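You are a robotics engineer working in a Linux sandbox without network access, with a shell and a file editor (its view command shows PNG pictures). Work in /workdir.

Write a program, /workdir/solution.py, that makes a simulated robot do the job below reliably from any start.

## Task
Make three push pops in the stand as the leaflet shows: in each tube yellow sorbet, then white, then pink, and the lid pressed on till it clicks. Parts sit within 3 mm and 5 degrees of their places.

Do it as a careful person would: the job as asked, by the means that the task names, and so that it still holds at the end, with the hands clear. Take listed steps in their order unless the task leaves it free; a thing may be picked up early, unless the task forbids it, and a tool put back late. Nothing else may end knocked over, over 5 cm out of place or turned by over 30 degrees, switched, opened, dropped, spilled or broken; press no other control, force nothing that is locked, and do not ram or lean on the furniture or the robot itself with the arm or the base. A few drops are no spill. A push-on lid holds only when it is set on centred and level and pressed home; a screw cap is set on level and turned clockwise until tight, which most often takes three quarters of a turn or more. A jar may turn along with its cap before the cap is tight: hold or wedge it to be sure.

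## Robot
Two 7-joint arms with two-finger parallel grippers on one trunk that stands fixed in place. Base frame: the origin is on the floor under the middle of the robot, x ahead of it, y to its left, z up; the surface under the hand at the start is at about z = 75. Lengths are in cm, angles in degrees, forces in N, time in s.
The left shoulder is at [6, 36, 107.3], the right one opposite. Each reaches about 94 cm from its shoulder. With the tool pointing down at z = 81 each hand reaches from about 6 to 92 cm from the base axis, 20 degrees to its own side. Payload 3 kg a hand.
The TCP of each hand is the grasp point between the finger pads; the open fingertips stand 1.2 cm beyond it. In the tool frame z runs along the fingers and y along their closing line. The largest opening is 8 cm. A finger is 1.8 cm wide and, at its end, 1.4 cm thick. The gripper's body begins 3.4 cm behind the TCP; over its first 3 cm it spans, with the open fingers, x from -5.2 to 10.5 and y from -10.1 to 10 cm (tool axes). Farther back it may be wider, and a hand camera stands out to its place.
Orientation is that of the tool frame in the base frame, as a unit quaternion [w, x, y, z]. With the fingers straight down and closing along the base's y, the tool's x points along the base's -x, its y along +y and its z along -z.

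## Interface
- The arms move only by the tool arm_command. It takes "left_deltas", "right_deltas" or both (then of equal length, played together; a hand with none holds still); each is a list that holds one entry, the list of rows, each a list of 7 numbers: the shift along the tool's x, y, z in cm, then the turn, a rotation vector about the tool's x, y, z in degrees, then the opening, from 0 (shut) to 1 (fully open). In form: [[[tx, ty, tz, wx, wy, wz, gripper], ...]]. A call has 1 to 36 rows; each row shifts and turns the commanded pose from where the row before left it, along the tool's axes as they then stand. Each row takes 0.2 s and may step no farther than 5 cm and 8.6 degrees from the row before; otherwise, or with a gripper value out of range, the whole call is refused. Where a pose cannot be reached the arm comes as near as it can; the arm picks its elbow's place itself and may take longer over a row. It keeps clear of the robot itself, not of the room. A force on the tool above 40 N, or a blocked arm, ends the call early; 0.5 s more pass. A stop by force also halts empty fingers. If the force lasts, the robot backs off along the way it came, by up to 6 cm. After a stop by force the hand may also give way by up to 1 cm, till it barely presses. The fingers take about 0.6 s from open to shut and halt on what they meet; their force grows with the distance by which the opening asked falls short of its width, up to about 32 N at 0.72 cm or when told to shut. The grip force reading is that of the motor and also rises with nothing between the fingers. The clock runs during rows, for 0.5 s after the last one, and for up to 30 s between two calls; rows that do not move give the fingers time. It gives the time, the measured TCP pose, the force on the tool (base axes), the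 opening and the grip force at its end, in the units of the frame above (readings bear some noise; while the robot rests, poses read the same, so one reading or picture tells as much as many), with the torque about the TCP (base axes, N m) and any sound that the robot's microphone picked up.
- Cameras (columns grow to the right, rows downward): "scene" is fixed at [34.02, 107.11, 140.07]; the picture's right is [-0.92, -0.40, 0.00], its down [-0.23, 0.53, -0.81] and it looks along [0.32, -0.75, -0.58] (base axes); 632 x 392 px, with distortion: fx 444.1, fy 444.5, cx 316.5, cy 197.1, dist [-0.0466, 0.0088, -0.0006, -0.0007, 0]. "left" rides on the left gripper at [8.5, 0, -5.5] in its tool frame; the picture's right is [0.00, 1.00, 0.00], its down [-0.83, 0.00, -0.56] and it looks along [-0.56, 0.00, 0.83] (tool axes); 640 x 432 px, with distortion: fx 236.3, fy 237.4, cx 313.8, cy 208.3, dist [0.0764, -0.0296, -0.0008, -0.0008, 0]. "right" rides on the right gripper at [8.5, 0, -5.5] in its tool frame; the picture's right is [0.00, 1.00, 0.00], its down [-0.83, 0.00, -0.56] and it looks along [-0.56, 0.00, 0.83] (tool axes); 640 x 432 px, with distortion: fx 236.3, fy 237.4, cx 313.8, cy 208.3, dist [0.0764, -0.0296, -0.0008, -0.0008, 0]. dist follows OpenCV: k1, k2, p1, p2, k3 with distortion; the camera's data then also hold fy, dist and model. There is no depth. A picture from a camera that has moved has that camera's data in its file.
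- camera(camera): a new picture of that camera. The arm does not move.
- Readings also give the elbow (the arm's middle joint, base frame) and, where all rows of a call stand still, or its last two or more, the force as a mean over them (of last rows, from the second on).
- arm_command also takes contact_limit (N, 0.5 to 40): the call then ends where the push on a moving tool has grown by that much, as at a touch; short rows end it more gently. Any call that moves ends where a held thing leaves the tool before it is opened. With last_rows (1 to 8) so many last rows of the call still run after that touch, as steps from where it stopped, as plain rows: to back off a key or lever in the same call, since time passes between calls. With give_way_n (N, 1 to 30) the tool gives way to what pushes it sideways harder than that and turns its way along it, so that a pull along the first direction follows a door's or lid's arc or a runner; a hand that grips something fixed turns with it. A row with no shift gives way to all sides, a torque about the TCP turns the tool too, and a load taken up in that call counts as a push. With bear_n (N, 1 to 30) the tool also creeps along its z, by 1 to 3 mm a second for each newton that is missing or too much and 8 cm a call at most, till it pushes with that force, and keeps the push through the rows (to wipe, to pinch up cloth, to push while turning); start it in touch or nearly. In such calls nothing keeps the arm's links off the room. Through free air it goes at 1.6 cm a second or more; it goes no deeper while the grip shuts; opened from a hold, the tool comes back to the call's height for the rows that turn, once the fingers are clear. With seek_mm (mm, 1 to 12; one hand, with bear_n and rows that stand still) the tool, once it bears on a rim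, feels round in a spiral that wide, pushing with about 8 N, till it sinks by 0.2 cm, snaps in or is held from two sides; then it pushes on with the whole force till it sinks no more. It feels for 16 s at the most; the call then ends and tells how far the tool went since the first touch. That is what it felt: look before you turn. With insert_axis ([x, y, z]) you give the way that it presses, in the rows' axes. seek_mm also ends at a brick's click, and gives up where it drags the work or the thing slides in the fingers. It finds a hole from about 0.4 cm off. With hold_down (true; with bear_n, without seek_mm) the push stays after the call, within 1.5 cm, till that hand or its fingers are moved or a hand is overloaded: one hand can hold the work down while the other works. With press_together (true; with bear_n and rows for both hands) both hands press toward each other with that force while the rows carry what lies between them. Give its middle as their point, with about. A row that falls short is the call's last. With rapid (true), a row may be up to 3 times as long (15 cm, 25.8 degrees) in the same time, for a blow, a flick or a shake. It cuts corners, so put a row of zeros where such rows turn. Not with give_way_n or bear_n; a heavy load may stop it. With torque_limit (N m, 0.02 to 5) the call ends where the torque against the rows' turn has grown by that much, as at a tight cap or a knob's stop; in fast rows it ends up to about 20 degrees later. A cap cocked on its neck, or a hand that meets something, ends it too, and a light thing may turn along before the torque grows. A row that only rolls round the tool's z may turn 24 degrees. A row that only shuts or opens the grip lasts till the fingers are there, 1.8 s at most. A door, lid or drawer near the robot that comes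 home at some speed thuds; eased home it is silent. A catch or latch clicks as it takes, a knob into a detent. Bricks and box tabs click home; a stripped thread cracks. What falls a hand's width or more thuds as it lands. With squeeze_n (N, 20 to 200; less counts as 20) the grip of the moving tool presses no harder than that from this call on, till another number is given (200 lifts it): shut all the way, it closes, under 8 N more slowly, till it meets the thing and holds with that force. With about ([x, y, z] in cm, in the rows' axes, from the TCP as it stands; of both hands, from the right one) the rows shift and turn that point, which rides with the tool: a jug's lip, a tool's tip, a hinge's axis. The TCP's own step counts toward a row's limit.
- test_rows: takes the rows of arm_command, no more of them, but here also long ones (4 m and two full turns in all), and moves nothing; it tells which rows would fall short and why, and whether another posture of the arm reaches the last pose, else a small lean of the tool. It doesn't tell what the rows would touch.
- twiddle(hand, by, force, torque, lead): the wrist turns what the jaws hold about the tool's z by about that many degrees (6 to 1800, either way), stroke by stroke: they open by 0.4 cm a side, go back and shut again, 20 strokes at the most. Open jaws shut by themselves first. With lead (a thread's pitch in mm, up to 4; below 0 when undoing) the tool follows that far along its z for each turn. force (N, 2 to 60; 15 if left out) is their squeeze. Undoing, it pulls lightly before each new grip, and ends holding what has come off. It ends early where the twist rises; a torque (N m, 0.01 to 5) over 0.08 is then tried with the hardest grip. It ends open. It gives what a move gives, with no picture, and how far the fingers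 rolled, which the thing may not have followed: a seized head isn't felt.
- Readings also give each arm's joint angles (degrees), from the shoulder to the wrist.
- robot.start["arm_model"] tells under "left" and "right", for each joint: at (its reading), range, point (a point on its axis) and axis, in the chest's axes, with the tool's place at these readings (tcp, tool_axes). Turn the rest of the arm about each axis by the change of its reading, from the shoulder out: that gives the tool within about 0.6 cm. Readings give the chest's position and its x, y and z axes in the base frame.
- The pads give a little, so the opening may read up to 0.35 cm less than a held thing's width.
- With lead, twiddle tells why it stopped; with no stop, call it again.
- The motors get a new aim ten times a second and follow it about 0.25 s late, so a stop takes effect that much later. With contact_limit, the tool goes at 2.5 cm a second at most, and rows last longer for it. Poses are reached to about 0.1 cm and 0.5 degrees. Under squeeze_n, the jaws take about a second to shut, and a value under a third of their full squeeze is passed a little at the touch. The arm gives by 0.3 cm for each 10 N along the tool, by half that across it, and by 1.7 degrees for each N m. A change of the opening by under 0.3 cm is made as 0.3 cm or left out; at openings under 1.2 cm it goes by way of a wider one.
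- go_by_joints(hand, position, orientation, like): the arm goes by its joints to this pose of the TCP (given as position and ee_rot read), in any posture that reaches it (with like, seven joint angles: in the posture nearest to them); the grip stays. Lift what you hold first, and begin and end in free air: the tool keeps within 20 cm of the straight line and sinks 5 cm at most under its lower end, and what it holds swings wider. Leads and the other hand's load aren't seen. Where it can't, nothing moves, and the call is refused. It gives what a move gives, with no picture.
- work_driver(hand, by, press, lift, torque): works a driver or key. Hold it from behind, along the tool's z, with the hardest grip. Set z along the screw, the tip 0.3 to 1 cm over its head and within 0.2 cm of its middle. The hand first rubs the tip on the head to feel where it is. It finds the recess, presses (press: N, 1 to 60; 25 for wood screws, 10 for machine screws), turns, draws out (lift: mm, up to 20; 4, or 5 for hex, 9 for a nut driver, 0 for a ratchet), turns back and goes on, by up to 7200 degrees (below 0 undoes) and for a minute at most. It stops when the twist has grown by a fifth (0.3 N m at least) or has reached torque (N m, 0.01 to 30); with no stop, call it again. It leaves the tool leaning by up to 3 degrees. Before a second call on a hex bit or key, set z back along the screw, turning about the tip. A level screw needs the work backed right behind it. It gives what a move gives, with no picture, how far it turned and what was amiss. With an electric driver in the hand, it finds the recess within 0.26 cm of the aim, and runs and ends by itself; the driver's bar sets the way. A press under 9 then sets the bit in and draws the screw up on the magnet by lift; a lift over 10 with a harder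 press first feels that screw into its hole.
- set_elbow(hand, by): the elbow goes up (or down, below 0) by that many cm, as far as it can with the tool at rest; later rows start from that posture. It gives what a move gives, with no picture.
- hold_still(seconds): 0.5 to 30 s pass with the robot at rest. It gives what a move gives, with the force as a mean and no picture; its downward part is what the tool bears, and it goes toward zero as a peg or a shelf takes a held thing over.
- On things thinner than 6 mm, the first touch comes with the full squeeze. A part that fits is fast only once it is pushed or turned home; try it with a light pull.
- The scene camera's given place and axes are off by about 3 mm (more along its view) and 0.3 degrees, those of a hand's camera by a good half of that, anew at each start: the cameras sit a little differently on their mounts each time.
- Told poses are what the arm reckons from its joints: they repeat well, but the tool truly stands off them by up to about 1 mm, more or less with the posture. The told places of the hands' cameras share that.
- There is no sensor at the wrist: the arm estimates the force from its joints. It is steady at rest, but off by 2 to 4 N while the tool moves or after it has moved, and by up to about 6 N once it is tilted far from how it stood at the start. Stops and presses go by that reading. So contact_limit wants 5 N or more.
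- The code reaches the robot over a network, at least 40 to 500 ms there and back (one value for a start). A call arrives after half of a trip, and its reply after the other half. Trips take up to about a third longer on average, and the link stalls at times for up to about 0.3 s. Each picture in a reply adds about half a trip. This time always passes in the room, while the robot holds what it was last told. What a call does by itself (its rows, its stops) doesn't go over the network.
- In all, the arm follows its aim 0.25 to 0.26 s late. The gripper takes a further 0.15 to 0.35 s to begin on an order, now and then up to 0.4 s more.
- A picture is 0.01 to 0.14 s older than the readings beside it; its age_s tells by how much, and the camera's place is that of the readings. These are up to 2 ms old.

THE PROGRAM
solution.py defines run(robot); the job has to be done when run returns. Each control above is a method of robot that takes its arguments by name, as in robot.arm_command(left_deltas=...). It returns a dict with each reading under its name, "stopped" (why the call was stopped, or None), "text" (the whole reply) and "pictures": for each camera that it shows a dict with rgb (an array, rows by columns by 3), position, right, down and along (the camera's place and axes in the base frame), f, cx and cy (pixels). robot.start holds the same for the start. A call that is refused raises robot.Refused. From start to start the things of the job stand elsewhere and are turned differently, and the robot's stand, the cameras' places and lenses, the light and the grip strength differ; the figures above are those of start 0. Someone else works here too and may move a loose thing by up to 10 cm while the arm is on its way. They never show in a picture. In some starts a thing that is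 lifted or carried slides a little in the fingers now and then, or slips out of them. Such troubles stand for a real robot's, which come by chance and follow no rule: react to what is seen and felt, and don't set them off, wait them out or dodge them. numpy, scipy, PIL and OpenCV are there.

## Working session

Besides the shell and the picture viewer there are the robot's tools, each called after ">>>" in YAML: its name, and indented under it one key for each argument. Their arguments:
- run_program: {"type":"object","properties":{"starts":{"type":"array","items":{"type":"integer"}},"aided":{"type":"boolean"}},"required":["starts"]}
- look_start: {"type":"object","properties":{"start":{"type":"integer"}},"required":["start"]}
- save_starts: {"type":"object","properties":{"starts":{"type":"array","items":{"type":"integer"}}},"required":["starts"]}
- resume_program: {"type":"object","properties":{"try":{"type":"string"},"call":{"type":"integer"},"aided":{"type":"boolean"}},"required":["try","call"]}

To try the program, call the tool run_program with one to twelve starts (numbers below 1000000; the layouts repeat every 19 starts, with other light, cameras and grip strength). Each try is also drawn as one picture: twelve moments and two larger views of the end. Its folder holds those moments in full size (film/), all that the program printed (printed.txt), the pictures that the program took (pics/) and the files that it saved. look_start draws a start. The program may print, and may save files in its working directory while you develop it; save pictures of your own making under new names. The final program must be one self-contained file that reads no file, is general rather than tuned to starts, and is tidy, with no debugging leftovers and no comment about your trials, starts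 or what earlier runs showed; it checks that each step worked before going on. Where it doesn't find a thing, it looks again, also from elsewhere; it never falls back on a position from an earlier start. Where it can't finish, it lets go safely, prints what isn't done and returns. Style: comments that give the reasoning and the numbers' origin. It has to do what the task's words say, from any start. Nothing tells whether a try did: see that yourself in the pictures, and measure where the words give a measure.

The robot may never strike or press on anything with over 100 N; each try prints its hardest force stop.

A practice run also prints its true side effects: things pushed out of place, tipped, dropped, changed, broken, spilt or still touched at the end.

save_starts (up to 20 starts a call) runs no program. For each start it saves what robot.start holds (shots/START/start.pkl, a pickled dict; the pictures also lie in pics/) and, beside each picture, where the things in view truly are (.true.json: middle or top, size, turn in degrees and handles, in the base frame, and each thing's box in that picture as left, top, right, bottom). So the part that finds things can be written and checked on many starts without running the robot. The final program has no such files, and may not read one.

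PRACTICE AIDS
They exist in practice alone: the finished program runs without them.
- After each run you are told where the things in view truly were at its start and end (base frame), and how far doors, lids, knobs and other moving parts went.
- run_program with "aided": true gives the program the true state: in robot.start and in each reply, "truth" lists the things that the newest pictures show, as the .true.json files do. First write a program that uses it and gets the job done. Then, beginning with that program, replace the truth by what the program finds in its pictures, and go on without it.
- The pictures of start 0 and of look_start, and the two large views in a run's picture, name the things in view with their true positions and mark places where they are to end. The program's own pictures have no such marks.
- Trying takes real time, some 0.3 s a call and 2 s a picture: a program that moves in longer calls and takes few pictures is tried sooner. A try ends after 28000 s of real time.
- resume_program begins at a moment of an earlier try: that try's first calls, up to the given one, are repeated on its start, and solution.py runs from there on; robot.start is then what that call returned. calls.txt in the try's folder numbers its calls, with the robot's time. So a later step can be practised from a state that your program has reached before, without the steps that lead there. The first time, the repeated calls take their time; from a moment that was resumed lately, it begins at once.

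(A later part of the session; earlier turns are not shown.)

```bash
cd /workdir; cat src/p3_move.py
```

```text
# ---------------------------------------------------------------------------------------------
# Moving an arm
# ---------------------------------------------------------------------------------------------
class Mishap(Exception):
    """A step did not work, or cannot be done as things stand."""


@dataclass(eq=False)
class Pose:
    position: np.ndarray
    yaw: float
    lean: float = 0.0
    roll: float = 0.0

    @property
    def angles(self):
        return np.array([self.yaw, self.lean, self.roll])

    @cached_property
    def axes(self):
        return attitude(*self.angles)

    def moved(self, shift):
        return replace(self, position=self.position + shift)

    def at(self, z):
        return replace(self, position=at_height(self.position, z))

    def above(self, z):
        return self.at(max(z, self.position[2]))


def between(poses, step, rate):
    """The poses along a way, after its first, at most step cm and rate degrees apart."""
    way = []
    for a, b in zip(poses, poses[1:]):
        shift, swing = b.position - a.position, b.angles - a.angles
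        count = int(np.ceil(max(np.linalg.norm(shift) / step, np.linalg.norm(swing) / rate) - 1e-3))
        way += [Pose(a.position + s * shift, *(a.angles + s * swing)) for s in np.linspace(0, 1, count + 1)[1:]]
    return way


class Arm:
    """One arm: its readings, the pose it was last told, and what it holds."""

    MOST_ROWS, LINK_RADIUS = 36, 7.0
    # From the arm's model: the last joint lies 20.7 cm behind the TCP and 8.8 cm beside the wrist
    # joint, which can be 24 to 71.5 cm from the shoulder. The forearm points 12 degrees under the
    # line from elbow to wrist, and the hand bends up against it by 33 degrees at most.
    FLANGE, WRIST_OFFSET, WRIST_REACH = 20.7, 8.8, (24.0, 71.5)
    UPPER_ARM, FOREARM, FOREARM_KINK, MOST_BEND = 32.7, 39.3, 12.1, 33.0

    def __init__(self, robot, side):
        self.robot, self.side, self.reading = robot, side, robot.start
        model = robot.start["arm_model"][side]
        self.shoulder = robot.start["chest position"] + np.dot(model["point"][0], robot.start["chest axes"])
        sense = -np.sign(np.dot(model["axis"][-1], model["tool_axes"][2]))
        self.twists = np.sort(sense * np.array(model["range"][-1]))
        self.rest = self.read("joint angles")
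        self.mount = np.zeros(6)      # correction of the camera's told place
        self.opening = MAX_OPENING
        self.grasp = self.load = None  # the part in the fingers, in the tool frame: as taken and as last seen
        self.take_bearings()

    def read(self, name):
        return self.reading[f"{self.side}_{name}"]

    def measured(self):
        w, x, y, z = self.read("ee_rot")
        return np.array(self.read("position")), Rotation.from_quat([x, y, z, w]).as_matrix()

    def take_bearings(self):
        """Rows count from the commanded pose, which after a stop is where the tool got to."""
        self.aim = position, axes = self.measured()
        yaw, pitch, roll = Rotation.from_matrix(axes * [-1, 1, -1]).as_euler("ZYX", degrees=True)
        self.pose = self.unwound(Pose(position, yaw, -pitch, roll))

    def azimuth(self, position):
        return bearing(position - self.shoulder)

    def unwound(self, pose):
        """The same pose with its yaw counted so that the last joint need not pass its stops."""
        middle = self.azimuth(pose.position) + self.twists.mean()
        return replace(pose, yaw=middle + wrap(pose.yaw - middle))

    def wrist(self, pose):
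        along = pose.axes[:, 2]
        flange = pose.position - self.FLANGE * along
        toward = self.shoulder - flange
        return flange + self.WRIST_OFFSET * unit(toward - (toward @ along) * along)

    def slack(self, pose):
        """How far a pose is inside the arm's limits: in cm of stretch, with 3 cm of folding,
        4 degrees of the wrist's bend or 10 of its twist counting as much as 1."""
        offset = self.wrist(pose) - self.shoulder
        stretch, out = np.linalg.norm(offset), unit(offset * [1, 1, 0])
        at_wrist = (stretch ** 2 + self.FOREARM ** 2 - self.UPPER_ARM ** 2) / (2 * stretch * self.FOREARM)
        forearm = np.degrees(np.arcsin(offset[2] / stretch) - np.arccos(min(at_wrist, 1.0))) - self.FOREARM_KINK
        bend = wrap(bearing([pose.axes[:, 2] @ out, pose.axes[2, 2]]) - forearm)
        twist = pose.yaw - self.azimuth(pose.position)
        return min((stretch - self.WRIST_REACH[0]) / 3, self.WRIST_REACH[1] - stretch, (self.MOST_BEND - bend) / 4 - 1,
                   (twist - self.twists[0]) / 10 - 1, (self.twists[1] - twist) / 10 - 1)

    def rows(self, way):
        position, axes = self.aim
        rows = []
        for pose in way:
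            rotation = Rotation.from_matrix(axes.T @ pose.axes).as_rotvec(degrees=True)
            rows.append(np.r_[(pose.position - position) @ axes, rotation, self.opening / MAX_OPENING].tolist())
            position, axes = pose.position, pose.axes
        return {f"{self.side}_deltas": [rows]}

    def can(self, poses):
        """Ask the robot whether the arm can pass these poses."""
        way = between([self.pose, *poses], 30, 30)
        if not 0 < len(way) <= self.MOST_ROWS:
            return not way
        try:
            return f"{self.side} hand would fall short" not in self.robot.test_rows(**self.rows(way))
        except self.robot.Refused:
            return False

    def play(self, way, **options):
        """Run one row for each pose. Returns why the arm stopped short, or None."""
        for first in range(0, len(way), self.MOST_ROWS):
            piece = way[first:first + self.MOST_ROWS]
            self.reading = self.robot.arm_command(**self.rows(piece), **options)
            self.pose, self.aim = piece[-1], (piece[-1].position, piece[-1].axes)
            stop = self.reading["stopped"] or ("out of reach" in self.reading["text"] and "out of reach")
            if stop:
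                self.take_bearings()
                return stop
        return None

    def go(self, *poses, step=3.5):
        """Move through free air."""
        way = between([self.pose, *poses], step, 7.0)
        stop = self.play(way)
        for _ in range(3):
            # A call also ends when the load has merely slid, or has just been let go of. Then carry on.
            if stop and "held thing" in stop and (self.load is None or self.holds(self.load.kind)):
                gaps = [np.linalg.norm(np.r_[pose.position - self.pose.position, pose.angles - self.pose.angles])
                        for pose in way]
                stop = self.play(between([self.pose, *way[np.argmin(gaps):]], step, 7.0))
        if way and not stop and np.linalg.norm(self.measured()[0] - way[-1].position) > 1.0:
            self.take_bearings()
            stop = "it fell short"
        if stop:
            raise Mishap(f"the {self.side} arm stopped: {stop}")

    def feel(self, pose, limit, step=0.5):
        """Move till the push on the tool has grown by limit. True if the pose was reached."""
        return not self.play(between([self.pose, pose], step, 3.0), contact_limit=limit)

    def set_opening(self, opening):
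        """A single still row lasts till the fingers are there and lets them close without overshoot."""
        if opening != self.opening:
            self.opening = opening
            self.play([self.pose])

    def holds(self, kind, force=0.3):
        """Whether the jaws press, and stand as wide as such a part, less what their pads give.
        Empty jaws at rest read up to 0.2 N."""
        return self.read("grip_force") >= force and abs(self.read("gripper_width") - 2 * kind.radius) < 0.4

    def elbow_out(self):
        return abs(self.read("joint angles")[2]) > 40

    def straighten(self):
        """Go back to the elbow-up posture of the start, at the present pose."""
        with suppress(self.robot.Refused):
            self.reading = self.robot.go_by_joints(hand=self.side, position=self.read("position"),
                                                   orientation=self.read("ee_rot"), like=self.rest)
        self.take_bearings()

    def look(self):
        picture = self.robot.camera(camera=self.side)["pictures"][self.side]
        return View(picture, *self.measured(), self.read("gripper_width"), self.mount)

    def carried(self, pose):
        """The load in the base frame when the tool is at a pose."""
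        return self.load.moved(pose.position, pose.axes)

    def grasped(self, part):
        """A part of the room in the tool frame."""
        position, axes = self.measured()
        return part.moved(-position).moved(0.0, axes.T)

    def hull(self, pose):
        """Points of the hand behind the fingers, and of the forearm's middle line. The elbow stays
        up, so the straight line to the shoulder is the forearm's lowest course."""
        wrist = self.wrist(pose)
        forearm = wrist + np.arange(0, 25, 4)[:, None] * unit(self.shoulder - wrist)
        return pose.position + HAND_POINTS @ pose.axes.T, forearm


# ---------------------------------------------------------------------------------------------
# The room as far as it is known, and ways through it
# ---------------------------------------------------------------------------------------------
class Room:
    def __init__(self):
        self.stand = self.leaflet = None
        self.loose = []               # the parts that still lie about
        self.pops = [[], [], []]      # the kinds that are in place at each hole
        self.bare = None              # a plan of the table and the radius of bare table at each point

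    def fills(self):
        """How high over each hole the view is blocked: by the piston, the sorbet or the lid."""
        return [0.0 if not pop else PISTON_TOP if pop[-1] is TUBE else pop[-1].seat + pop[-1].height - STAND_TOP
                for pop in self.pops]

    def standing(self):
        """The tubes in the stand and the lids on them."""
        return [Part(kind, at_height(self.stand.hole(i), kind.seat), UP) for i, pop in enumerate(self.pops)
                for kind in (TUBE, LID) if kind in pop]

    def screen(self, view):
        """Leave the leaflet's drawings and what is in the stand out of a search for loose parts."""
        if self.leaflet:
            view.hide(self.leaflet.corners())
        for box in STAND_BOXES[[0, 3]]:
            view.hide(self.stand.centre + grid(*box, 3).reshape(-1, 3) @ turn(UP, self.stand.yaw).T)
        for part in self.standing():
            part.hide_in(view)
        return view

    def distance(self, points, spare=None):
        """Distance of points from the nearest thing on the table, but for one that is to be touched."""
        gaps = [np.full(len(points), np.inf)]
        if self.stand:
            gaps += [box_distance(points, self.stand.centre, turn(UP, self.stand.yaw), *box) for box in STAND_BOXES]
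        if self.leaflet:
            gaps.append(box_distance(points, self.leaflet.foot, self.leaflet.axes(),
                                     (-0.7, -LEAFLET_WIDTH / 2 - 1, 0), (15, LEAFLET_WIDTH / 2 + 1, LEAFLET_HEIGHT)))
        gaps += [part.distance(points) for part in self.loose + self.standing()
                 if spare is None or apart(part.origin, spare) > 2]
        return np.min(gaps, axis=0)

    def clearance(self, arm, poses, opening, spare=None):
        """The least room to spare for the arm at some poses; below 0 if it comes too near."""
        hand, forearm = (np.concatenate(v) for v in zip(*map(arm.hull, poses)))
        fingers = np.concatenate([p.position + np.concatenate(finger_pieces(opening)) @ p.axes.T for p in poses])
        # Where the table is not bare, the tray's rim or the rack may stand up to 1.3 cm high.
        low = hand[hand[:, 2] < TABLE + 2.0]
        if len(low) and (low[:, 2] < TABLE + 0.7 + 1.3 * (self.bare_radius(low) < 0.5)).any():
            return -1.0
        return min(self.distance(fingers, spare).min() * 2, self.distance(hand, spare).min() - 0.6,
                   self.distance(forearm).min() - arm.LINK_RADIUS, forearm[:, 2].min() - TABLE - arm.LINK_RADIUS)

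    def bare_radius(self, points):
        plan, radii = self.bare
        cells = (points - plan.points[0, 0])[:, :2].T / plan.step
        return ndimage.map_coordinates(radii, cells, order=1)

    def route(self, arm, goal):
        """A way from the arm's pose to a goal, or None: up, across and down, no higher than needed.
        Far out only some attitudes are in reach, so there it may have to swing in to turn."""
        opening = max(arm.opening, arm.read("gripper_width"))
        for height in TABLE + np.array([0, 15, 22, 27, 32]):
            for radius in (np.inf, 68, 56):
                ends = [pose.above(height) for pose in (arm.pose, goal)]
                inner = [pose.moved(min(radius - apart(pose.position, arm.shoulder), 0)
                                    * heading(arm.azimuth(pose.position))) for pose in ends]
                across = [ends[0], *between([ends[0], *inner, ends[1]], 3.0, 12.0)]
                if min(arm.slack(pose) for pose in across) < min(arm.slack(arm.pose), 0):
                    continue
                room = self.clearance(arm, across, opening)
                if arm.load:
                    room = min(room, self.distance(np.concatenate([arm.carried(p).points() for p in across])).min())
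                if room > 1.5:
                    return [ends[0], *inner, ends[1], goal]
        return None

    def choose(self, arm, options, opening, spare=None):
        """Of some manoeuvres, each a cost and the poses to pass, take the cheapest that the arm can
        reach and that keeps clear. Returns the way to its first pose, and its poses."""
        queue = []
        for cost, poses in options:
            first = arm.unwound(poses[0])
            poses = [replace(pose, yaw=pose.yaw + first.yaw - poses[0].yaw) for pose in poses]
            slack = min(arm.slack(pose) for pose in poses)
            if slack > 0:
                queue.append((cost + 8 * max(2.5 - slack, 0), len(queue), False, poses))
        heapq.heapify(queue)
        while queue:                  # the dear checks are made only for what is still the cheapest
            cost, number, clear, poses = heapq.heappop(queue)
            if clear:
                way = self.route(arm, poses[0])
                if way and arm.can(way + poses[1:]):
                    return way, poses
            else:
                room = self.clearance(arm, [poses[0], *between(poses, 2.0, 12.0)], opening, spare)
                if room > 0:
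                    heapq.heappush(queue, (cost + 30 * max(1.2 - room, 0), number, True, poses))
        raise Mishap(f"the {arm.side} arm has no clear way")
```

```bash
cd /workdir; cat src/p4_job.py
```

```text
# ---------------------------------------------------------------------------------------------
# The job
# ---------------------------------------------------------------------------------------------
YAWS = np.arange(-180, 180, 15)
HOVER = 7.0                           # from this far above a grasp the camera sees a part all round
TUBE_LEAN = -48.0                     # a lying tube is taken like this, so that upright the lean is 42
TUBE_HOLD = CUP - 1.8                 # and this far up its cup, so that the hand clears the other tubes
# Sorbet dents from about 7 N on, and the jaws may press with 20 N from 1 mm under a thing's width.
# A round is 4.1 to 4.2 cm wide, so the opening asked creeps down till the jaws press just enough:
# with 0.6 N each pad alone bears twice its weight.
SOFT_GRIPS, SOFT_FORCE = np.arange(4.18, 3.9, -0.03), 0.6
ATTEMPTS = 7


def upright_lean(load):
    return bearing([-load.axis[2], -load.axis[0]])


def level_pose(load, origin, yaw, tilt=0.0):
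    """The pose that puts a load's origin at a place, its axis upright or tilted ahead by tilt."""
    roll = 0.0 if tilt else np.degrees(np.arctan(-load.axis[1] / load.axis[2]))
    lean = upright_lean(load) - tilt
    return Pose(origin - attitude(yaw, lean, roll) @ load.origin, yaw, lean, roll)


def laying_pose(load, spot, yaw):
    """The pose that lays a load on the table: a tube on its side, a disc flat. A disc that has swung
    too far for the wrist is set on its edge, so little tilted that it tips flat."""
    if load.kind is TUBE:
        return level_pose(load, at_height(spot, TABLE + TUBE_RADIUS), yaw, 90.0)
    tilt = upright_lean(load) - np.clip(upright_lean(load), -38, 30)
    return level_pose(load, at_height(spot, TABLE + load.kind.radius * heading(abs(tilt))[1]), yaw, tilt)


def grasp_pose(part, yaw, lean, roll=0.0):
    """The pose that brings the pads' middle, 0.5 cm beyond the TCP, onto a part's axis."""
    if part.kind is TUBE:
        yaw += wrap(bearing(part.axis) - yaw)
        return Pose(part.origin + 0.5 * CUP * part.axis - 0.5 * attitude(yaw, lean, roll)[:, 2], yaw, lean, roll)
    # A round is taken by its upper half, so that its lower centimetre is in the tube before the
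    # fingertips meet the rim. A lid is taken as low as the table allows.
    tips = part.origin[2] + (0.3 if part.kind is LID else 0.95)
    return Pose(at_height(part.origin - 0.5 * attitude(yaw, lean)[:, 2], tips + fingertip_drop(lean)), yaw, lean)


class Job:
    def __init__(self, robot):
        self.left, self.right = Arm(robot, "left"), Arm(robot, "right")
        self.troubles = Mishap, robot.Refused
        self.room = Room()
        self.surveys = 0
        self.clicked = set()          # the places whose lids were heard to click

    # ----- getting about

    def start(self, arm, options, opening=None, spare=None):
        """Go to the first pose of the best of some manoeuvres, and return its poses."""
        way, poses = self.room.choose(arm, options, opening or arm.opening, spare)
        arm.go(*way)
        return poses

    def twist(self, arm, position, yaw):
        """A cost: with the camera on the robot's side the last joint is mid-range and glare is least."""
        return abs(wrap(yaw - arm.azimuth(position))) / 6

    def park(self, arm):
        """Go high up before the shoulder. Work near the shoulder swings the elbow out for good, and
        this is the place to undo that."""
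        self.start(arm, [(0, [Pose(arm.shoulder + [42, 0, 0], 0.0)])])
        if arm.elbow_out() and not arm.load:
            arm.straighten()

    # ----- looking

    def look(self, arm):
        """A picture with the load left out."""
        view = arm.look()
        if arm.load:
            arm.carried(arm.pose).hide_in(view)
        return view

    def survey(self):
        """Look over all the table that the left hand reaches, each time from somewhere else."""
        arm, room = self.left, self.room
        dx, dy, yaw = ((0, 0, 0), (4, -9, -20), (-4, 9, 20))[self.surveys % 3]
        self.surveys += 1
        views = []
        for x, y in ((42, 30), (62, 30), (62, -2), (62, -34), (42, -34), (42, -2)):
            place = at_height(arm.shoulder + [x + dx, y + dy, 0], TABLE + 31)
            with suppress(Mishap):    # the other views overlap enough to do without one
                self.start(arm, [(inward, [Pose(place - inward * heading(arm.azimuth(place)), yaw, -10.0)])
                                 for inward in (0, 4, 8, 12)])
            views.append(self.look(arm))
        middle = at_height(arm.shoulder + [52, 0, 0], TABLE)
        stand = find_stand(views, middle, room.fills(), room.stand.yaw if room.stand else 0.0)
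        if not stand:
            raise Mishap("the stand is not in sight")
        if not room.stand and apart(stand.hole(0), arm.shoulder) > apart(stand.hole(2), arm.shoulder):
            stand.yaw += 180          # near its shoulder the arm has the fewest attitudes, so that end comes first
        room.stand = stand
        room.leaflet = room.leaflet or find_leaflet(views, stand.centre)
        if not arm.mount.any():
            self.calibrate(arm)
        for view in views:
            view.remount(arm.mount)
        plan = Plan(middle, 60, TABLE, 0.5)
        room.bare = plan, bare_table(views, plan)
        room.loose = []
        for kind in KINDS:
            found = [part for view in views for part in find_parts(room.screen(view), kind, view.eye + [8, 0, 0], 32)]
            room.loose += distinct(found)[:3 - sum(kind in pop for pop in room.pops)]

    def calibrate(self, arm):
        """The camera sits some 2 mm off its told place. Views of the empty stand from three sides
        only agree once that is corrected."""
        stand, views = self.room.stand, []
        for twist in (0, -65, 65):
            yaw = arm.azimuth(stand.centre) + twist
            self.start(arm, [(0, [Pose(stand.centre + 14 * UP, yaw)])])
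            views.append(arm.look())

        def model(numbers, view):
            view.remount(numbers[3:])
            return stand_outline(at_height(numbers, STAND_TOP), numbers[2], self.room.fills(), view.eye)

        start = np.r_[stand.centre[:2], stand.yaw, np.zeros(6)]
        numbers, support = fit(views, model, start, start, (1, 1, 2) + (0.2,) * 6, (6, 4, 3, 2, 1.5, 1.5))
        if support < 0.7:
            raise Mishap("the stand is not where it was")
        arm.mount, self.room.stand = numbers[3:], Stand(at_height(numbers, STAND_TOP), numbers[2])

    def sight(self, arm, part):
        """Measure a loose part again from near by."""
        found = measure_part(self.room.screen(arm.look()), part, 1.2)
        if not found:
            raise Mishap(f"the {part.kind.name} is not where it was")
        part.origin, part.axis = found.origin, found.axis

    def sight_load(self, arm):
        """Measure how the load sits in the fingers, and return the picture."""
        view = arm.look()
        kind, load = arm.load.kind, measure_held(view, arm.grasp, arm.read("gripper_width"))
        # Shut jaws tell whether a tube or a lid is there. The light grip on a round tells less.
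        core = turned_points(((0.5, 1.2), (ROUND - 0.5, 1.2)), load.origin, load.axis) @ view.tool_axes.T + view.tcp
        if kind in SORBETS and load.support > 0.55 and view.share(kind.colour, core) > 0.8:
            arm.load = load
        elif not arm.holds(kind):
            arm.load = None
            raise Mishap(f"the {kind.name} has slipped out of the fingers")
        elif kind in SORBETS:
            raise Mishap(f"the {kind.name} sits badly in the fingers")
        else:
            arm.load = load
        return view

    def sight_stand(self, arm):
        """Measure the load and the stand in one picture, so that the camera's errors shift both alike."""
        view = self.sight_load(arm)
        arm.carried(arm.pose).hide_in(view)
        stand = measure_stand(view, self.room.stand, self.room.fills())
        if stand.support < 0.45:
            raise Mishap("the stand is not where it was")
        self.room.stand = stand

    # ----- taking and setting down

    def grasps(self, arm, part):
        """The ways to come down on a part. Leaning the hand adds reach and gets it past the stand."""
        if part.kind is TUBE:
            options = [(abs(lean) + 4 * abs(roll), grasp_pose(part, 0.0, lean, roll))
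                       for lean in (0, 10, 20, -10, -20, -30) for roll in (0, 8, -8, 14, -14)]
        else:
            options = [(abs(lean) + self.twist(arm, part.origin, yaw), grasp_pose(part, yaw, lean))
                       for yaw in YAWS for lean in (0, 10, 20, 25, 30, -10, -20, -30, -38)]
        return [(cost, [grasp.moved(HOVER * UP), grasp]) for cost, grasp in options]

    def take(self, arm, part):
        kind = part.kind
        arm.set_opening(kind.opening)
        _, grasp = self.start(arm, self.grasps(arm, part), spare=part.origin)
        # Look from above and once more just over it, since someone may move it meanwhile.
        for height in (kind.radius + 1.5 if kind is TUBE else 2.5, 0.0):
            self.sight(arm, part)
            grasp = grasp_pose(part, *grasp.angles)
            if height or apart(grasp.position, arm.pose.position) > 0.2:
                arm.go(grasp.moved(height * UP) if height else grasp.at(arm.pose.position[2]), step=2.0)
        if not arm.feel(grasp, 6):
            raise Mishap(f"the fingers met something on the way to the {kind.name}")
        self.close_on(arm, part)
        self.room.loose.remove(part)
        arm.go(grasp.moved(HOVER * UP), step=1.5)
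        self.sight_load(arm)

    def close_on(self, arm, part):
        kind = part.kind
        for opening in SOFT_GRIPS if kind in SORBETS else [0.0]:
            arm.set_opening(opening)
            if arm.holds(kind, SOFT_FORCE):
                arm.grasp = arm.load = arm.grasped(part)
                arm.load.origin[1] = arm.load.axis[1] = 0.0  # the jaws centre and align it
                return
            arm.set_opening(kind.opening)  # they only make steps of 0.3 cm or more
        raise Mishap(f"the fingers did not close on the {kind.name}")

    def let_go(self, arm):
        part, arm.load = arm.carried(arm.pose), None
        arm.set_opening(part.kind.opening)
        return part

    def layings(self, arm):
        """The places on bare table, with 5 cm to spare, where the load could be laid: (spot, pose)."""
        plan, radii = self.room.bare
        spots = plan.points[::6, ::6][radii[::6, ::6] > 5.0]
        for spot in spots[self.room.distance(spots + UP) > 5.0]:
            for yaw in arm.azimuth(spot) + np.arange(-90, 91, 30):
                ends = spot + np.outer([-STICK, CUP], heading(yaw))
                if arm.load.kind is not TUBE or self.room.bare_radius(ends).min() > 5.0:
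                    yield spot, laying_pose(arm.load, spot, yaw)

    def lay(self, arm, pose):
        """Bring the load down till the table bears it, and let go."""
        arm.go(pose.moved(1.2 * UP), step=2.0)
        arm.feel(pose.moved(-0.1 * UP), 5, step=0.3)
        return self.let_go(arm)

    def set_down(self, arm):
        """Leave the load on bare table, where the left hand reaches it with ease."""
        options = [(abs(apart(spot, self.left.shoulder) - 55) + self.twist(arm, spot, pose.yaw)
                    + apart(spot, arm.pose.position) / 3, [pose.moved(HOVER * UP), pose])
                   for spot, pose in self.layings(arm)]
        hover, pose = self.start(arm, options, arm.load.kind.opening)
        part = self.lay(arm, pose)
        self.room.loose.append(part)
        arm.go(hover)
        return part

    def fetch(self, kind):
        """Get a part of this kind into the left hand. The right brings one that is out of its reach."""
        arm = self.left
        if not any(part.kind is kind for part in self.room.loose):
            self.survey()
        parts = sorted((part for part in self.room.loose if part.kind is kind),
                       key=lambda part: apart(part.origin, arm.shoulder))
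        if not parts:
            raise Mishap(f"no {kind.name} is in sight")
        if arm.elbow_out():
            self.park(arm)
        for part in parts:
            with suppress(Mishap):
                self.room.choose(arm, self.grasps(arm, part), kind.opening, part.origin)
                break
        else:
            self.park(arm)
            self.take(self.right, parts[0])
            part = self.set_down(self.right)
            self.park(self.right)
        self.take(arm, part)
        if kind is TUBE:
            self.regrasp_tube(arm)

    def regrasp_tube(self, arm):
        """To stand a tube up, the hand has to hold it aslant from the mouth's side, and the rack is
        too far out for that. So lay it on bare table nearer in and swing the hand round it. The jaws
        stay just beside it, so that it cannot roll off."""
        options = []
        for spot, laid in self.layings(arm):
            aslant = Pose(spot + TUBE_HOLD * heading(laid.yaw) + (TUBE_RADIUS + 0.05) * UP, laid.yaw, TUBE_LEAN)
            options.append((apart(spot, arm.pose.position) + self.twist(arm, spot, laid.yaw),
                            [laid.moved(HOVER * UP), laid, aslant, aslant.moved(12 * UP)]))
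        *_, aslant, lifted = self.start(arm, options, TUBE.opening)
        axis = heading(aslant.yaw)
        tube = Part(TUBE, at_height(aslant.position - TUBE_HOLD * axis, TABLE + TUBE_RADIUS), axis)
        self.sight_load(arm)
        self.lay(arm, laying_pose(arm.load, tube.origin, aslant.yaw))
        arm.go(aslant)
        self.close_on(arm, tube)
        arm.go(lifted, step=2.0)
        self.sight_load(arm)

    # ----- putting in

    def line_up(self, arm, index, height):
        """The pose, at the hand's present yaw, that holds the load upright this high over a hole."""
        return level_pose(arm.load, at_height(self.room.stand.hole(index), height), arm.pose.yaw)

    def come_over(self, arm, index, high, low):
        """Bring the load high over a hole, from a side that also allows it to go low, and look at the
        stand. Seen from across the stand, the neighbouring tubes hide nothing."""
        hole, stand_yaw = self.room.stand.hole(index), self.room.stand.yaw
        options = []
        for yaw in stand_yaw + YAWS:
            over, down = (level_pose(arm.load, at_height(hole, z), yaw) for z in (high, low))
            # At the lean of an upright tube the camera would look past the stand.
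            looking = replace(over, lean=10.0) if arm.load.kind is TUBE else over
            options.append((abs(wrap(2 * (yaw - stand_yaw) - 180)) / 6 + self.twist(arm, hole, yaw),
                            [looking, over, down]))
        self.start(arm, options, arm.load.kind.opening, spare=hole)
        self.sight_stand(arm)

    def put_tube(self, arm, index):
        tip_in = STAND_TOP + STICK    # the tube's height when its tip is level with the plate
        high = MOUTH + STICK + 1.5
        self.come_over(arm, index, high, STAND_TOP - 0.4)
        arm.go(self.line_up(arm, index, high))
        if not arm.feel(self.line_up(arm, index, tip_in + 1.0), 8):
            raise Mishap("the stick met something above the stand")
        hole = measure_hole(self.sight_load(arm), self.room.stand.hole(index))
        if hole is None:
            raise Mishap("the hole is not where it was")
        self.room.stand.centre += hole - self.room.stand.hole(index)
        arm.go(self.line_up(arm, index, tip_in + 0.4), step=0.5)
        for limit in (6, 8, 8):       # once the tip is in, a stop may be mere rubbing
            arm.feel(self.line_up(arm, index, STAND_TOP - 0.4), limit)
            height = arm.carried(arm.pose).origin[2]
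            if not STAND_TOP + 0.5 < height < tip_in - 1.0:
                break
        if height > STAND_TOP + 0.5:
            arm.go(self.line_up(arm, index, tip_in + 1.0), step=1.5)
            raise Mishap("the stick missed its hole")

    def come_to_mouth(self, arm, index):
        self.come_over(arm, index, MOUTH + 3.5, MOUTH - 1.1)
        arm.go(self.line_up(arm, index, MOUTH + 0.6), step=1.5)
        self.sight_stand(arm)
        arm.go(self.line_up(arm, index, MOUTH + 0.3), step=0.5)

    def put_round(self, arm, index):
        self.come_to_mouth(arm, index)
        # The fingers do not fit into the tube: they stop 1 mm over the rim, and the round slides down.
        arm.feel(arm.pose.at(MOUTH + 0.1 + fingertip_drop(arm.pose.lean)), 5, step=0.3)
        # The grip is so light that a round which meets the rim just swings or rides up in it.
        self.sight_load(arm)
        part = arm.carried(arm.pose)
        if part.origin[2] > MOUTH - 0.3 or part.axis[2] < np.cos(np.radians(10)):
            raise Mishap("the round did not go into the mouth")

    def put_lid(self, arm, index):
        self.come_to_mouth(arm, index)
        self.press(arm, index, self.line_up(arm, index, LID.seat))
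        if index not in self.clicked:
            self.sight_load(arm)
            if arm.carried(arm.pose).origin[2] > MOUTH - 0.3:
                raise Mishap("the lid did not go over the rim")

    def press(self, arm, index, home):
        """A lid clicks at about 20 N. The arm gives by 1 cm under 30 N, so the aim lies that much deeper."""
        arm.feel(home.moved(-1.2 * UP), 28, step=0.12)
        if "snap" in str(arm.reading.get("heard")):
            self.clicked.add(index)
        arm.take_bearings()
        arm.go(arm.pose.moved(0.1 * UP), step=0.3)

    def press_again(self, arm, index):
        """Press with the shut fingertips on the middle of a lid that lies on its tube."""
        home = at_height(self.room.stand.hole(index), LID.seat + LID.height + FINGERTIP)
        arm.set_opening(0.0)
        options = [(self.twist(arm, home, yaw), [Pose(home + 3 * UP, yaw), Pose(home, yaw)]) for yaw in YAWS]
        over, home = self.start(arm, options, spare=home)
        self.press(arm, index, home)
        arm.go(over)
        arm.set_opening(LID.opening)

    def put(self, arm, index):
        kind = arm.load.kind
        (self.put_tube if kind is TUBE else self.put_lid if kind is LID else self.put_round)(arm, index)
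        self.room.pops[index].append(kind)
        self.let_go(arm)
        arm.go(arm.pose.moved(5 * UP), step=2.0)

    def rise(self, kind, index):
        """Look straight down into a tube: how far above its seat the part is, or None if it is not there."""
        arm, hole = self.left, self.room.stand.hole(index)
        self.start(arm, [(abs(yaw - arm.pose.yaw), [Pose(at_height(hole + 6 * heading(yaw), MOUTH + 8), yaw)])
                         for yaw in arm.pose.yaw + YAWS])
        rise = measure_seated(arm.look(), kind, hole)
        self.room.pops[index] = list(KINDS[:KINDS.index(kind) + (rise is not None)])
        return rise

    def in_place(self, kind, index):
        rise = self.rise(kind, index)
        if kind is LID and rise is not None and rise < 1.5 and index not in self.clicked:
            self.press_again(self.left, index)
            rise = self.rise(kind, index)
        if rise is not None and rise > 0.5:  # heights are measured to about 0.3 cm
            raise Mishap("it is not all the way down")
        return rise is not None

    # ----- the whole job

    def withdraw(self, arm):
        """Straight up is the one way that is free wherever the hand has stopped."""
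        arm.go(arm.pose.above(min(arm.pose.position[2] + HOVER, MOUTH + 8)), step=1.5)

    def take_stock(self, keep):
        """Get the hands clear and look at everything anew. A load that is not of the kind to keep is
        laid down, so that the next attempt begins with a fresh grasp."""
        arm = self.left
        for each in (self.right, arm):
            self.withdraw(each)
            if each.load:
                with suppress(Mishap):
                    self.sight_load(each)
        if self.right.load:
            self.set_down(self.right)
        self.park(self.right)
        self.survey()
        if arm.load and arm.load.kind is not keep:
            self.set_down(arm)

    def add(self, kind, index):
        """Put one part in its place; after a mishap, take stock and try again. True if it is there."""
        arm = self.left
        for attempt in range(ATTEMPTS):
            try:
                if attempt or arm.load or not self.room.loose:
                    self.take_stock(keep=kind if attempt % 2 else None)
                if attempt and not arm.load and self.in_place(kind, index):
                    return True
                if not arm.load:
                    self.fetch(kind)
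                self.put(arm, index)
                if self.in_place(kind, index):
                    return True
                raise Mishap("it is not in its place")
            except self.troubles as trouble:
                print(f"{kind.name} for place {index + 1}, attempt {attempt + 1}: {trouble}")
        return False

    def make_pops(self):
        """Follow the leaflet step by step. A pop that cannot be continued is left as it is."""
        going = [0, 1, 2]
        for kind in KINDS:
            for index in list(going):
                if not self.add(kind, index):
                    going.remove(index)
                    print(f"Not done: pop {index + 1} lacks its {kind.name} and what follows.")

    def clear_hands(self):
        for arm in (self.right, self.left):
            with suppress(*self.troubles):
                self.withdraw(arm)
                if arm.load:
                    self.set_down(arm)
            with suppress(*self.troubles):
                self.park(arm)


def run(robot):
    job = Job(robot)
    job.make_pops()
    job.clear_hands()
```

```bash
cd /workdir; cat build.sh; cat dev/debug.py; cat dev/lg.py; cat dev/rv.py; cat dev/i4.py; ls runs | tail -20; ls dev
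```

```text
#!/bin/sh
# usage: build.sh [debug]
cd /workdir
python3 - "$1" <<'P'
import glob,sys
s='\n\n\n'.join(open(f).read().strip('\n') for f in sorted(glob.glob('src/p[0-9]*.py')))+'\n'
if sys.argv[1]=='debug': s+=open('dev/debug.py').read()
open('solution.py','w').write(s)
compile(s,'solution.py','exec'); print(len(s.splitlines()),'lines')
P


# ------------------------------- development only -------------------------------
import pickle as _pk, sys as _sys, time as _time
np.set_printoptions(precision=2, suppress=True, linewidth=200)
_LOG = open("log.txt", "w"); _VIEWS = []; _ST = {}
_print = print
def _log(*a): _print("%6.1f" % _ST.get("t", 0), *a, file=_LOG, flush=True)
def print(*a, **k): _log("PRINT", *a); _print(*a, **k)
def _who(n=3):
    f = _sys._getframe(2); out = []
    while f and len(out) < n:
        if not f.f_code.co_name.startswith(("_", "<")): out.append(f.f_code.co_name)
        f = f.f_back
    return "<".join(out)
_KEY = {"tube": "pop tube", "yellow sorbet": "passion", "white sorbet": "coconut", "pink sorbet": "raspberry", "lid": "lid"}
def _truth_err(part):
    T = [t for t in _ST.get("truth") or [] if _KEY[part.kind.name] in t["name"]]
    if not T: return ""
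    c = part.origin + part.axis * (part.kind.profile[0][0] + part.kind.height) / 2
    t = min(T, key=lambda t: np.linalg.norm(t["centre"] - c))
    return "err %s tilt %s" % (c - t["centre"], t["tilt"])
_look0 = Arm.look
def _look(self):
    r = self.robot.camera(camera=self.side); _ST["truth"] = r.get("truth")
    v = View(r["pictures"][self.side], *self.measured(), self.read("gripper_width"), self.mount)
    room = _ST["job"].room
    _VIEWS.append(dict(pic={k: x for k, x in v.picture.items() if k != "rgb"}, tcp=v.tcp, axes=v.tool_axes, opening=self.read("gripper_width"), mount=self.mount.copy(),
                       who=_who(), truth=r.get("truth"), side=self.side, t=_ST.get("t"), pops=[[k.name for k in p] for p in room.pops],
                       stand=room.stand and (room.stand.centre, room.stand.yaw), load=self.load and (self.load.kind.name, self.load.origin, self.load.axis), grasp=self.load and (self.grasp.origin, self.grasp.axis), force=self.read('grip_force')))
    _pk.dump(_VIEWS, open("views.pkl", "wb"))
    _log("LOOK", len(_VIEWS) - 1, _who(), v.tcp, "yaw %.0f lean %.0f" % (self.pose.yaw, self.pose.lean), "j", *np.round(self.read("joint angles")).astype(int)); _ST["view"] = v
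    return v
Arm.look = _look
_play0 = Arm.play
def _play(self, way, **o):
    r = _play0(self, way, **o); _ST["t"] = self.reading["time"]
    if r or o or len(way) == 1 or self.reading.get("heard"):
        _log("  play", _who(), len(way), self.read("position"), "F", self.read("ft_force"), "w", self.read("gripper_width"), self.read("grip_force"), (r or "")[:60], self.reading.get("heard") or "")
    return r
Arm.play = _play
_can0 = Arm.can
def _can(self, poses):
    r = _can0(self, poses)
    if not r:
        way = between([self.pose, *poses], 30, 30)
        t = self.robot.test_rows(**self.rows(way))["text"] if len(way) <= 36 else "too long"
        _log("  cannot", _who(4), poses[-1].position, poses[-1].angles, len(way), t[t.find("short"):][:170], self.read("joint angles"))
    return r
Arm.can = _can
_mh0 = measure_held
def measure_held(view, load, w):
    r = _mh0(view, load, w); _log("   held", r.kind.name, r.origin, "ax %.1f" % bearing([-r.axis[2], -r.axis[0]]), "d", r.origin - load.origin, "s %.2f" % r.support, _truth_err(r.moved(view.tcp, view.tool_axes))); return r
_ms0 = measure_stand
def measure_stand(view, stand, filled):
    r = _ms0(view, stand, filled); T = [t for t in _ST.get("truth") or [] if "stand" in t["name"]]
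    _log("   stand", r.centre[:2], "%.1f s %.2f" % (r.yaw, r.support), T and ("err", (r.centre - T[0]["centre"])[:2])); return r
_mo0 = measure_hole
def measure_hole(view, centre):
    r = _mo0(view, centre); T = [t for t in _ST.get("truth") or [] if "stand" in t["name"]]
    _log("   hole", r, r is not None and ("d", (r - centre)[:2], T and min(((r - T[0]["centre"] - k * HOLE_PITCH * heading(T[0]["yaw"]))[:2] for k in (-1, 0, 1)), key=np.linalg.norm))); return r
_se0 = measure_seated
def measure_seated(view, kind, hole):
    r = _se0(view, kind, hole); _log("   seated", kind.name, r and round(r, 2), _truth_err(Part(kind, at_height(hole, kind.seat), UP))); return r
_str0 = Arm.straighten
def _str(self):
    j = self.read("joint angles"); _str0(self); _ST["t"] = self.reading["time"]; _log("  straighten", j, "->", self.read("joint angles"), self.read("position"), self.reading["stopped"])
Arm.straighten = _str
_sight0 = Job.sight
def _sight(self, arm, part):
    o = part.origin.copy(); _sight0(self, arm, part); _log("   sight", part.kind.name, part.origin, "d", part.origin - o, "s %.2f" % part.support, _truth_err(part))
Job.sight = _sight
_survey0 = Job.survey
def _survey(self):
    _survey0(self); _log("SURVEY", self.room.stand, self.room.leaflet, "mount", self.left.mount)
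    for p in self.room.loose: _log("    ", p.kind.name, p.origin, "s %.2f" % p.support)
    _pk.dump(self.room.bare[1], open("bare%d.pkl" % self.surveys, "wb"))
Job.survey = _survey
_add0 = Job.add
def _add(self, kind, index):
    _log("=== ADD", kind.name, index); return _add0(self, kind, index)
Job.add = _add
_init0 = Job.__init__
def _init(self, robot):
    _init0(self, robot); _ST["job"] = self
Job.__init__ = _init
_run0 = run
def run(robot):
    try: _run0(robot)
    except Exception:
        import traceback; print(traceback.format_exc()[-900:])
    print("cpu %.0f pics %d" % (_time.process_time(), len(_VIEWS)))
"""lg.py RUN [n before] [pattern]: the log lines before each PRINT"""
import sys,re
L=open('/workdir/runs/%s/log.txt'%sys.argv[1]).read().split('\n'); n=int(sys.argv[2]) if len(sys.argv)>2 else 4; pat=sys.argv[3] if len(sys.argv)>3 else 'PRINT'; mx=int(sys.argv[4]) if len(sys.argv)>4 else 99
def short(l):
    l=re.sub(r' j( -?\d+){7}','',l); l=l.replace('array','').replace('stopped in row','row'); l=re.sub(r'(<\w+)<\w+ ',r'\1 ',l); return re.sub(r'(?<=\S) +',' ',l.replace('[ ','['))[:150]
for i,l in enumerate(L):
    if re.search(pat,l) and 'cpu' not in l and mx>0:
        mx-=1; print(*[short(x) for x in L[max(i-n,0):i+1]],sep='\n'); n and print()
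from vlib import *
from PIL import Image
class Run:
    def __init__(s,name):
        s.dir='/workdir/runs/'+name; s.V=pickle.load(open(s.dir+'/views.pkl','rb'))
        s.files=[f for f in sorted(glob.glob(s.dir+'/pics/*.png'),key=lambda f:int(f.split('/')[-1].split('_')[0])) if not f.split('/')[-1].startswith('000_')]
    def view(s,i):
        d=s.V[i]; pic=dict(d['pic'],rgb=np.array(Image.open(s.files[i]).convert('RGB')))
        v=View(pic,d['tcp'],d['axes'],d['opening'],d['mount']); v.d=d; v.truth=d['truth']
        K={k.name:k for k in KINDS}; v.load=d['load'] and Part(K[d['load'][0]],*d['load'][1:]); v.stand=d['stand'] and Stand(*d['stand']); rm=Room(); rm.pops=[[K[n] for n in p] for p in d['pops']]; v.filled=rm.fills()
        return v
if __name__=='__main__':
    ims=[]
    for a in sys.argv[1:]:
        if '_start' in a: r=Run(a); continue
        v=r.view(int(a)); o=[]
        if v.load: o.append(v.load.moved(v.tcp,v.tool_axes).outline(v.eye))
        if v.stand: o.append(stand_outline(v.stand.centre,v.stand.yaw,v.filled,v.eye))
        ims.append(draw(v,o,1,None,a+' '+v.d['who'][:24]))
    sheet(ims,'a',cols=min(3,len(ims)) if len(ims)!=4 else 2)
from rv import *
import collections
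KEY={"tube":"pop tube","yellow sorbet":"passion","white sorbet":"coconut","pink sorbet":"raspberry","lid":"lid"}
def tstand(v):
    t=[t for t in v.truth if 'stand' in t['name']]
    return t and Stand(at_height(t[0]['centre'],STAND_TOP),v.stand.yaw+(t[0]['yaw']-v.stand.yaw+90)%180-90)
def ttube(v):
    T=[t for t in v.truth if t['name']=='push pop tube' and t['tilt']<10]
    return T and np.array(min(T,key=lambda t:apart(t['centre'],v.tcp))['centre'])
def tload(v):
    T=[t for t in v.truth if KEY[v.load.kind.name] in t['name']]
    return T and min(T,key=lambda t:np.linalg.norm(t['centre']-v.tcp))
def local(v,e):
    h=unit(np.cross(v.tool_axes[:,1],UP)); return np.array([e@h,e@np.cross(UP,h),e[2]])
def views(names,cond):
    for n in names:
        r=Run(n)
        for i,d in enumerate(r.V):
            if cond(d): v=r.view(i); v.tag='%s:%d'%(n,i); v.run=n; yield v
RUNS=['019_start1','019_start2','021_start0','021_start2','021_start8']
if __name__=='__main__':
    E=collections.defaultdict(list)
    base=stand_outline
    def variant(r,h,keep=True):
        def f(centre,yaw,filled,eye):
            P,T,vis=base(centre,yaw,filled,eye); P=P.copy(); vis=vis.copy(); k=len(STAND_EDGES[0])
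            for i,has in enumerate(filled):
                n=48 if has else 20
                if has:
                    c=Stand(centre,yaw).hole(i); P[k:k+n]=c+(P[k:k+n]-c)*r/TUBE_RADIUS+h*UP; vis[k:k+n]&=keep
                k+=n
            return P,T,vis
        return f
    VAR={'base':base,'none':variant(1,0,False),'2.19/.1':variant(2.19,.1),'2.25/0':variant(2.25,0)}
    for v in views(RUNS,lambda d:'sight_stand' in d['who'] and d['load']):
        v.hide(v.load.moved(v.tcp,v.tool_axes).points()); s0=tstand(v)
        if not s0: continue
        i=min(range(3),key=lambda i:apart(s0.hole(i),v.tcp)); tt=s0.hole(i) if v.load.kind is TUBE else ttube(v)
        for name,f in VAR.items():
            stand_outline=f; globals()['stand_outline']=f
            import vlib; vlib.stand_outline=f
            s=measure_stand(v,v.stand,v.filled)
            E[v.run,name].append([*local(v,s.hole(i)-at_height(tt,STAND_TOP))[:2],s.support])
    for k,e in E.items():
        e=np.array(e); print(k,len(e),'mean',e.mean(0).round(2),'sd',e.std(0).round(2),'max',np.abs(e).max(0)[:2].round(2),'minsup %.2f'%e[:,2].min())
017_start1
018_start0
018_start1
018_start2
018_start6
019_start1
019_start2
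020_start1
020_start14
021_start0
021_start2
021_start8
022_start10
022_start3
022_start4
022_start5
022_start6
022_start7
022_start8
022_start9
c1.py
col.py
debug.py
dry.py
e1.py
e10.py
e2.py
e3.py
e4.py
e5.py
e6.py
e7.py
e8.py
e9.py
ed.py
g1.py
g2.py
g3.py
g4.py
g5.py
g6.py
g7.py
g8.py
geo.py
h1.py
h2.py
i1.py
i2.py
i3.py
i4.py
i5.py
i6.py
i7.py
i8.py
i9.py
j1.py
j2.py
j3.py
j4.py
j5.py
j6.py
j7.py
j8.py
j9.py
k1.py
k2.py
leaf.pkl
leaf.py
lg.py
mos.py
rv.py
show.py
vlib.py
why.py
xlib.py
```

```bash
cd /workdir; cat dev/xlib.py; cat dev/e10.py; cat dev/ed.py; ls runs/022_start6; head -30 runs/022_start6/calls.txt
```

```text
import numpy as np, cv2, pickle, time
from scipy.spatial.transform import Rotation as Rot
def quat2R(q): return Rot.from_quat([q[1],q[2],q[3],q[0]]).as_matrix()
def R2quat(R):
    q=Rot.from_matrix(R).as_quat(); return [float(q[3]),float(q[0]),float(q[1]),float(q[2])]
def rz(a): return Rot.from_euler('z',a,degrees=True).as_matrix()
def ry(a): return Rot.from_euler('y',a,degrees=True).as_matrix()
def rx(a): return Rot.from_euler('x',a,degrees=True).as_matrix()
DOWN=np.diag([-1.,1,-1])
def ori(yaw=0,lean=0,roll=0):
    # lean>0: fingers point away from the camera's side
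    return rz(yaw)@DOWN@ry(-lean)@rx(roll)
class X:
    verbose=False
    def __init__(s,robot):
        s.r=robot; s.last=robot.start; s.g={'left':1.,'right':1.}; s.n=0; s.log=[]; s.c={h:s.pose(h) for h in s.g}
    def pose(s,h): return np.array(s.last[h+'_position']),quat2R(s.last[h+'_ee_rot'])
    def rows(s,h,p,R,g=None,step=3.,rs=7.,n=None):
        p0,R0=s.c[h]; p=np.array(p,float)
        if g is not None: s.g[h]=g
        w=Rot.from_matrix(R0.T@R).as_rotvec()
        n=n or max(1,int(np.ceil(max(np.linalg.norm(p-p0)/step,np.degrees(np.linalg.norm(w))/rs))))
        out=[]
        for i in range(n):
            Ri=R0@Rot.from_rotvec(w*i/n).as_matrix()
            out.append([*(Ri.T@(p-p0)/n),*np.degrees(w/n),s.g[h]])
        return [[float(v) for v in r] for r in out]
    def cmd(s,h,rows,**kw):
        s.last=s.r.arm_command(**{h+'_deltas':[rows]},**kw)
        p,R=s.c[h]
        for r in rows: p=p+R@np.array(r[:3]); R=R@Rot.from_rotvec(np.radians(r[3:6])).as_matrix()
        s.c[h]=(p,R)
        if s.last['stopped'] or 'bear_n' in kw: s.c[h]=s.pose(h)
        known=('stops so','time','left_','right_','chest','left joints','right joints')
        ex=[l for l in s.last['text'].split('\n') if not l.startswith(known)]
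        if ex and s.verbose: print('   TEXT',[e[:130] for e in ex],[k for k in s.last if not k.startswith(known+('stopped','text','truth','pictures'))])
        return s.last
    def move(s,h,p,R,g=None,step=3.,rs=7.,n=None,**kw):
        rows=s.rows(h,p,R,g,step,rs,n)
        for i in range(0,len(rows),36): s.cmd(h,rows[i:i+36],**kw)
        q,Q=s.pose(h)
        if s.verbose: print('move',h,np.round(p,2),'err',np.round(q-p,2),'ang %.2f'%np.degrees(Rot.from_matrix(Q.T@R).magnitude()),s.brief(h))
    def brief(s,h):
        l=s.last
        return 't %.1f F %s w %s gf %s'%(l['time'],l[h+'_ft_force'],l[h+'_gripper_width'],l[h+'_grip_force'])
    def grip(s,h,g,n=1,**kw):
        s.g[h]=g; s.cmd(h,[[0,0,0,0,0,0,g]]*n,**kw); print('grip',g,s.brief(h))
    def pic(s,c,tag):
        r=s.r.camera(camera=c); p=r['pictures'][c]
        d=dict(tag=tag,cam=c,pic=p,truth=r.get('truth'),state={k:v for k,v in s.last.items() if k not in('pictures','truth')},reply={k:v for k,v in r.items() if k not in('pictures','truth')})
        pickle.dump(d,open('x_%s.pkl'%tag,'wb')); s.truth=r.get('truth'); return p

    def near(s,name,p):
        T=[t for t in s.truth if name in t['name']]
        t=min(T,key=lambda t:np.linalg.norm(np.array(t['centre'])-p)); print('   TRUTH',t['name'],t['centre'],t['yaw'],t['tilt'],t['foot_top_z']); return t
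def run(robot):
    x=X(robot); L='left'
    T=robot.start['truth']
    x.move('right',[45,-30,105],ori(0))
    W=[t for t in T if 'sorbet' in t['name']]
    y0=W[0]['yaw']; y0=y0+90*round((-40-y0)/90)
    x.move(L,[*W[0]['centre'][:2],100],ori(y0),g=5.6/8)
    z=lambda w,dz=0:[0,0,dz,0,0,0,w/8]
    for i,t in enumerate(W):
        p=t['centre'][:2]; off=i*2.8; Rr=ori(y0+off)
        x.move(L,[*p,82],Rr); x.move(L,[*p,82],Rr); x.move(L,[*p,77.55],Rr,step=1)
        out=[]
        for rep in range(3):
            for aim in (4.20,4.16,4.12,4.08,4.04,4.0):
                r=x.cmd(L,[z(aim)])
                out.append('%d:%d/%.1f'%(round(aim*100-400),round(r['left_gripper_width']*100-400),r['left_grip_force']))
                x.cmd(L,[z(5.0 if rep else 5.6)])
                if r['left_grip_force']>2: break
            out.append('|')
        print(t['name'][0],'%.0f'%off,*out)
        x.cmd(L,[z(5.6)])
        x.move(L,[*p,82],Rr)
def sub(p,*pairs):
    p='/workdir/'+p; s=open(p).read()
    for a,b in pairs:
        if isinstance(a,tuple):
            i=s.index(a[0]); j=s.index(a[1],i) if a[1] else len(s); s=s[:i]+b+s[j:]
        else:
            assert s.count(a)==1,(a,s.count(a)); s=s.replace(a,b)
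    open(p,'w').write(s)
bare1.pkl
bare10.pkl
bare11.pkl
bare12.pkl
bare13.pkl
bare14.pkl
bare15.pkl
bare16.pkl
bare17.pkl
bare18.pkl
bare2.pkl
bare20.pkl
bare21.pkl
bare22.pkl
bare23.pkl
bare24.pkl
bare25.pkl
bare26.pkl
bare27.pkl
bare28.pkl
bare29.pkl
bare3.pkl
bare30.pkl
bare31.pkl
bare32.pkl
bare33.pkl
bare4.pkl
bare5.pkl
bare6.pkl
bare7.pkl
bare8.pkl
bare9.pkl
calls.txt
film
film.png
log.txt
pics
printed.txt
solution.py
views.pkl
1 0.2 s test_rows
2 2.5 s arm_command
3 2.8 s test_rows
4 5.4 s arm_command
5 5.7 s camera
6 6.1 s test_rows
7 8.1 s arm_command
8 8.4 s camera
9 8.8 s test_rows
10 11.7 s arm_command
11 12.0 s camera
12 12.4 s test_rows
13 15.2 s arm_command
14 15.5 s camera
15 15.9 s test_rows
16 18.1 s arm_command
17 18.4 s camera
18 18.8 s test_rows
19 21.6 s arm_command
20 21.9 s camera
21 23.6 s test_rows
22 25.7 s arm_command
23 26.0 s camera
24 26.5 s test_rows
25 29.3 s arm_command
26 29.5 s camera
27 30.0 s test_rows
28 34.7 s arm_command
29 35.0 s camera
30 47.0 s test_rows
```

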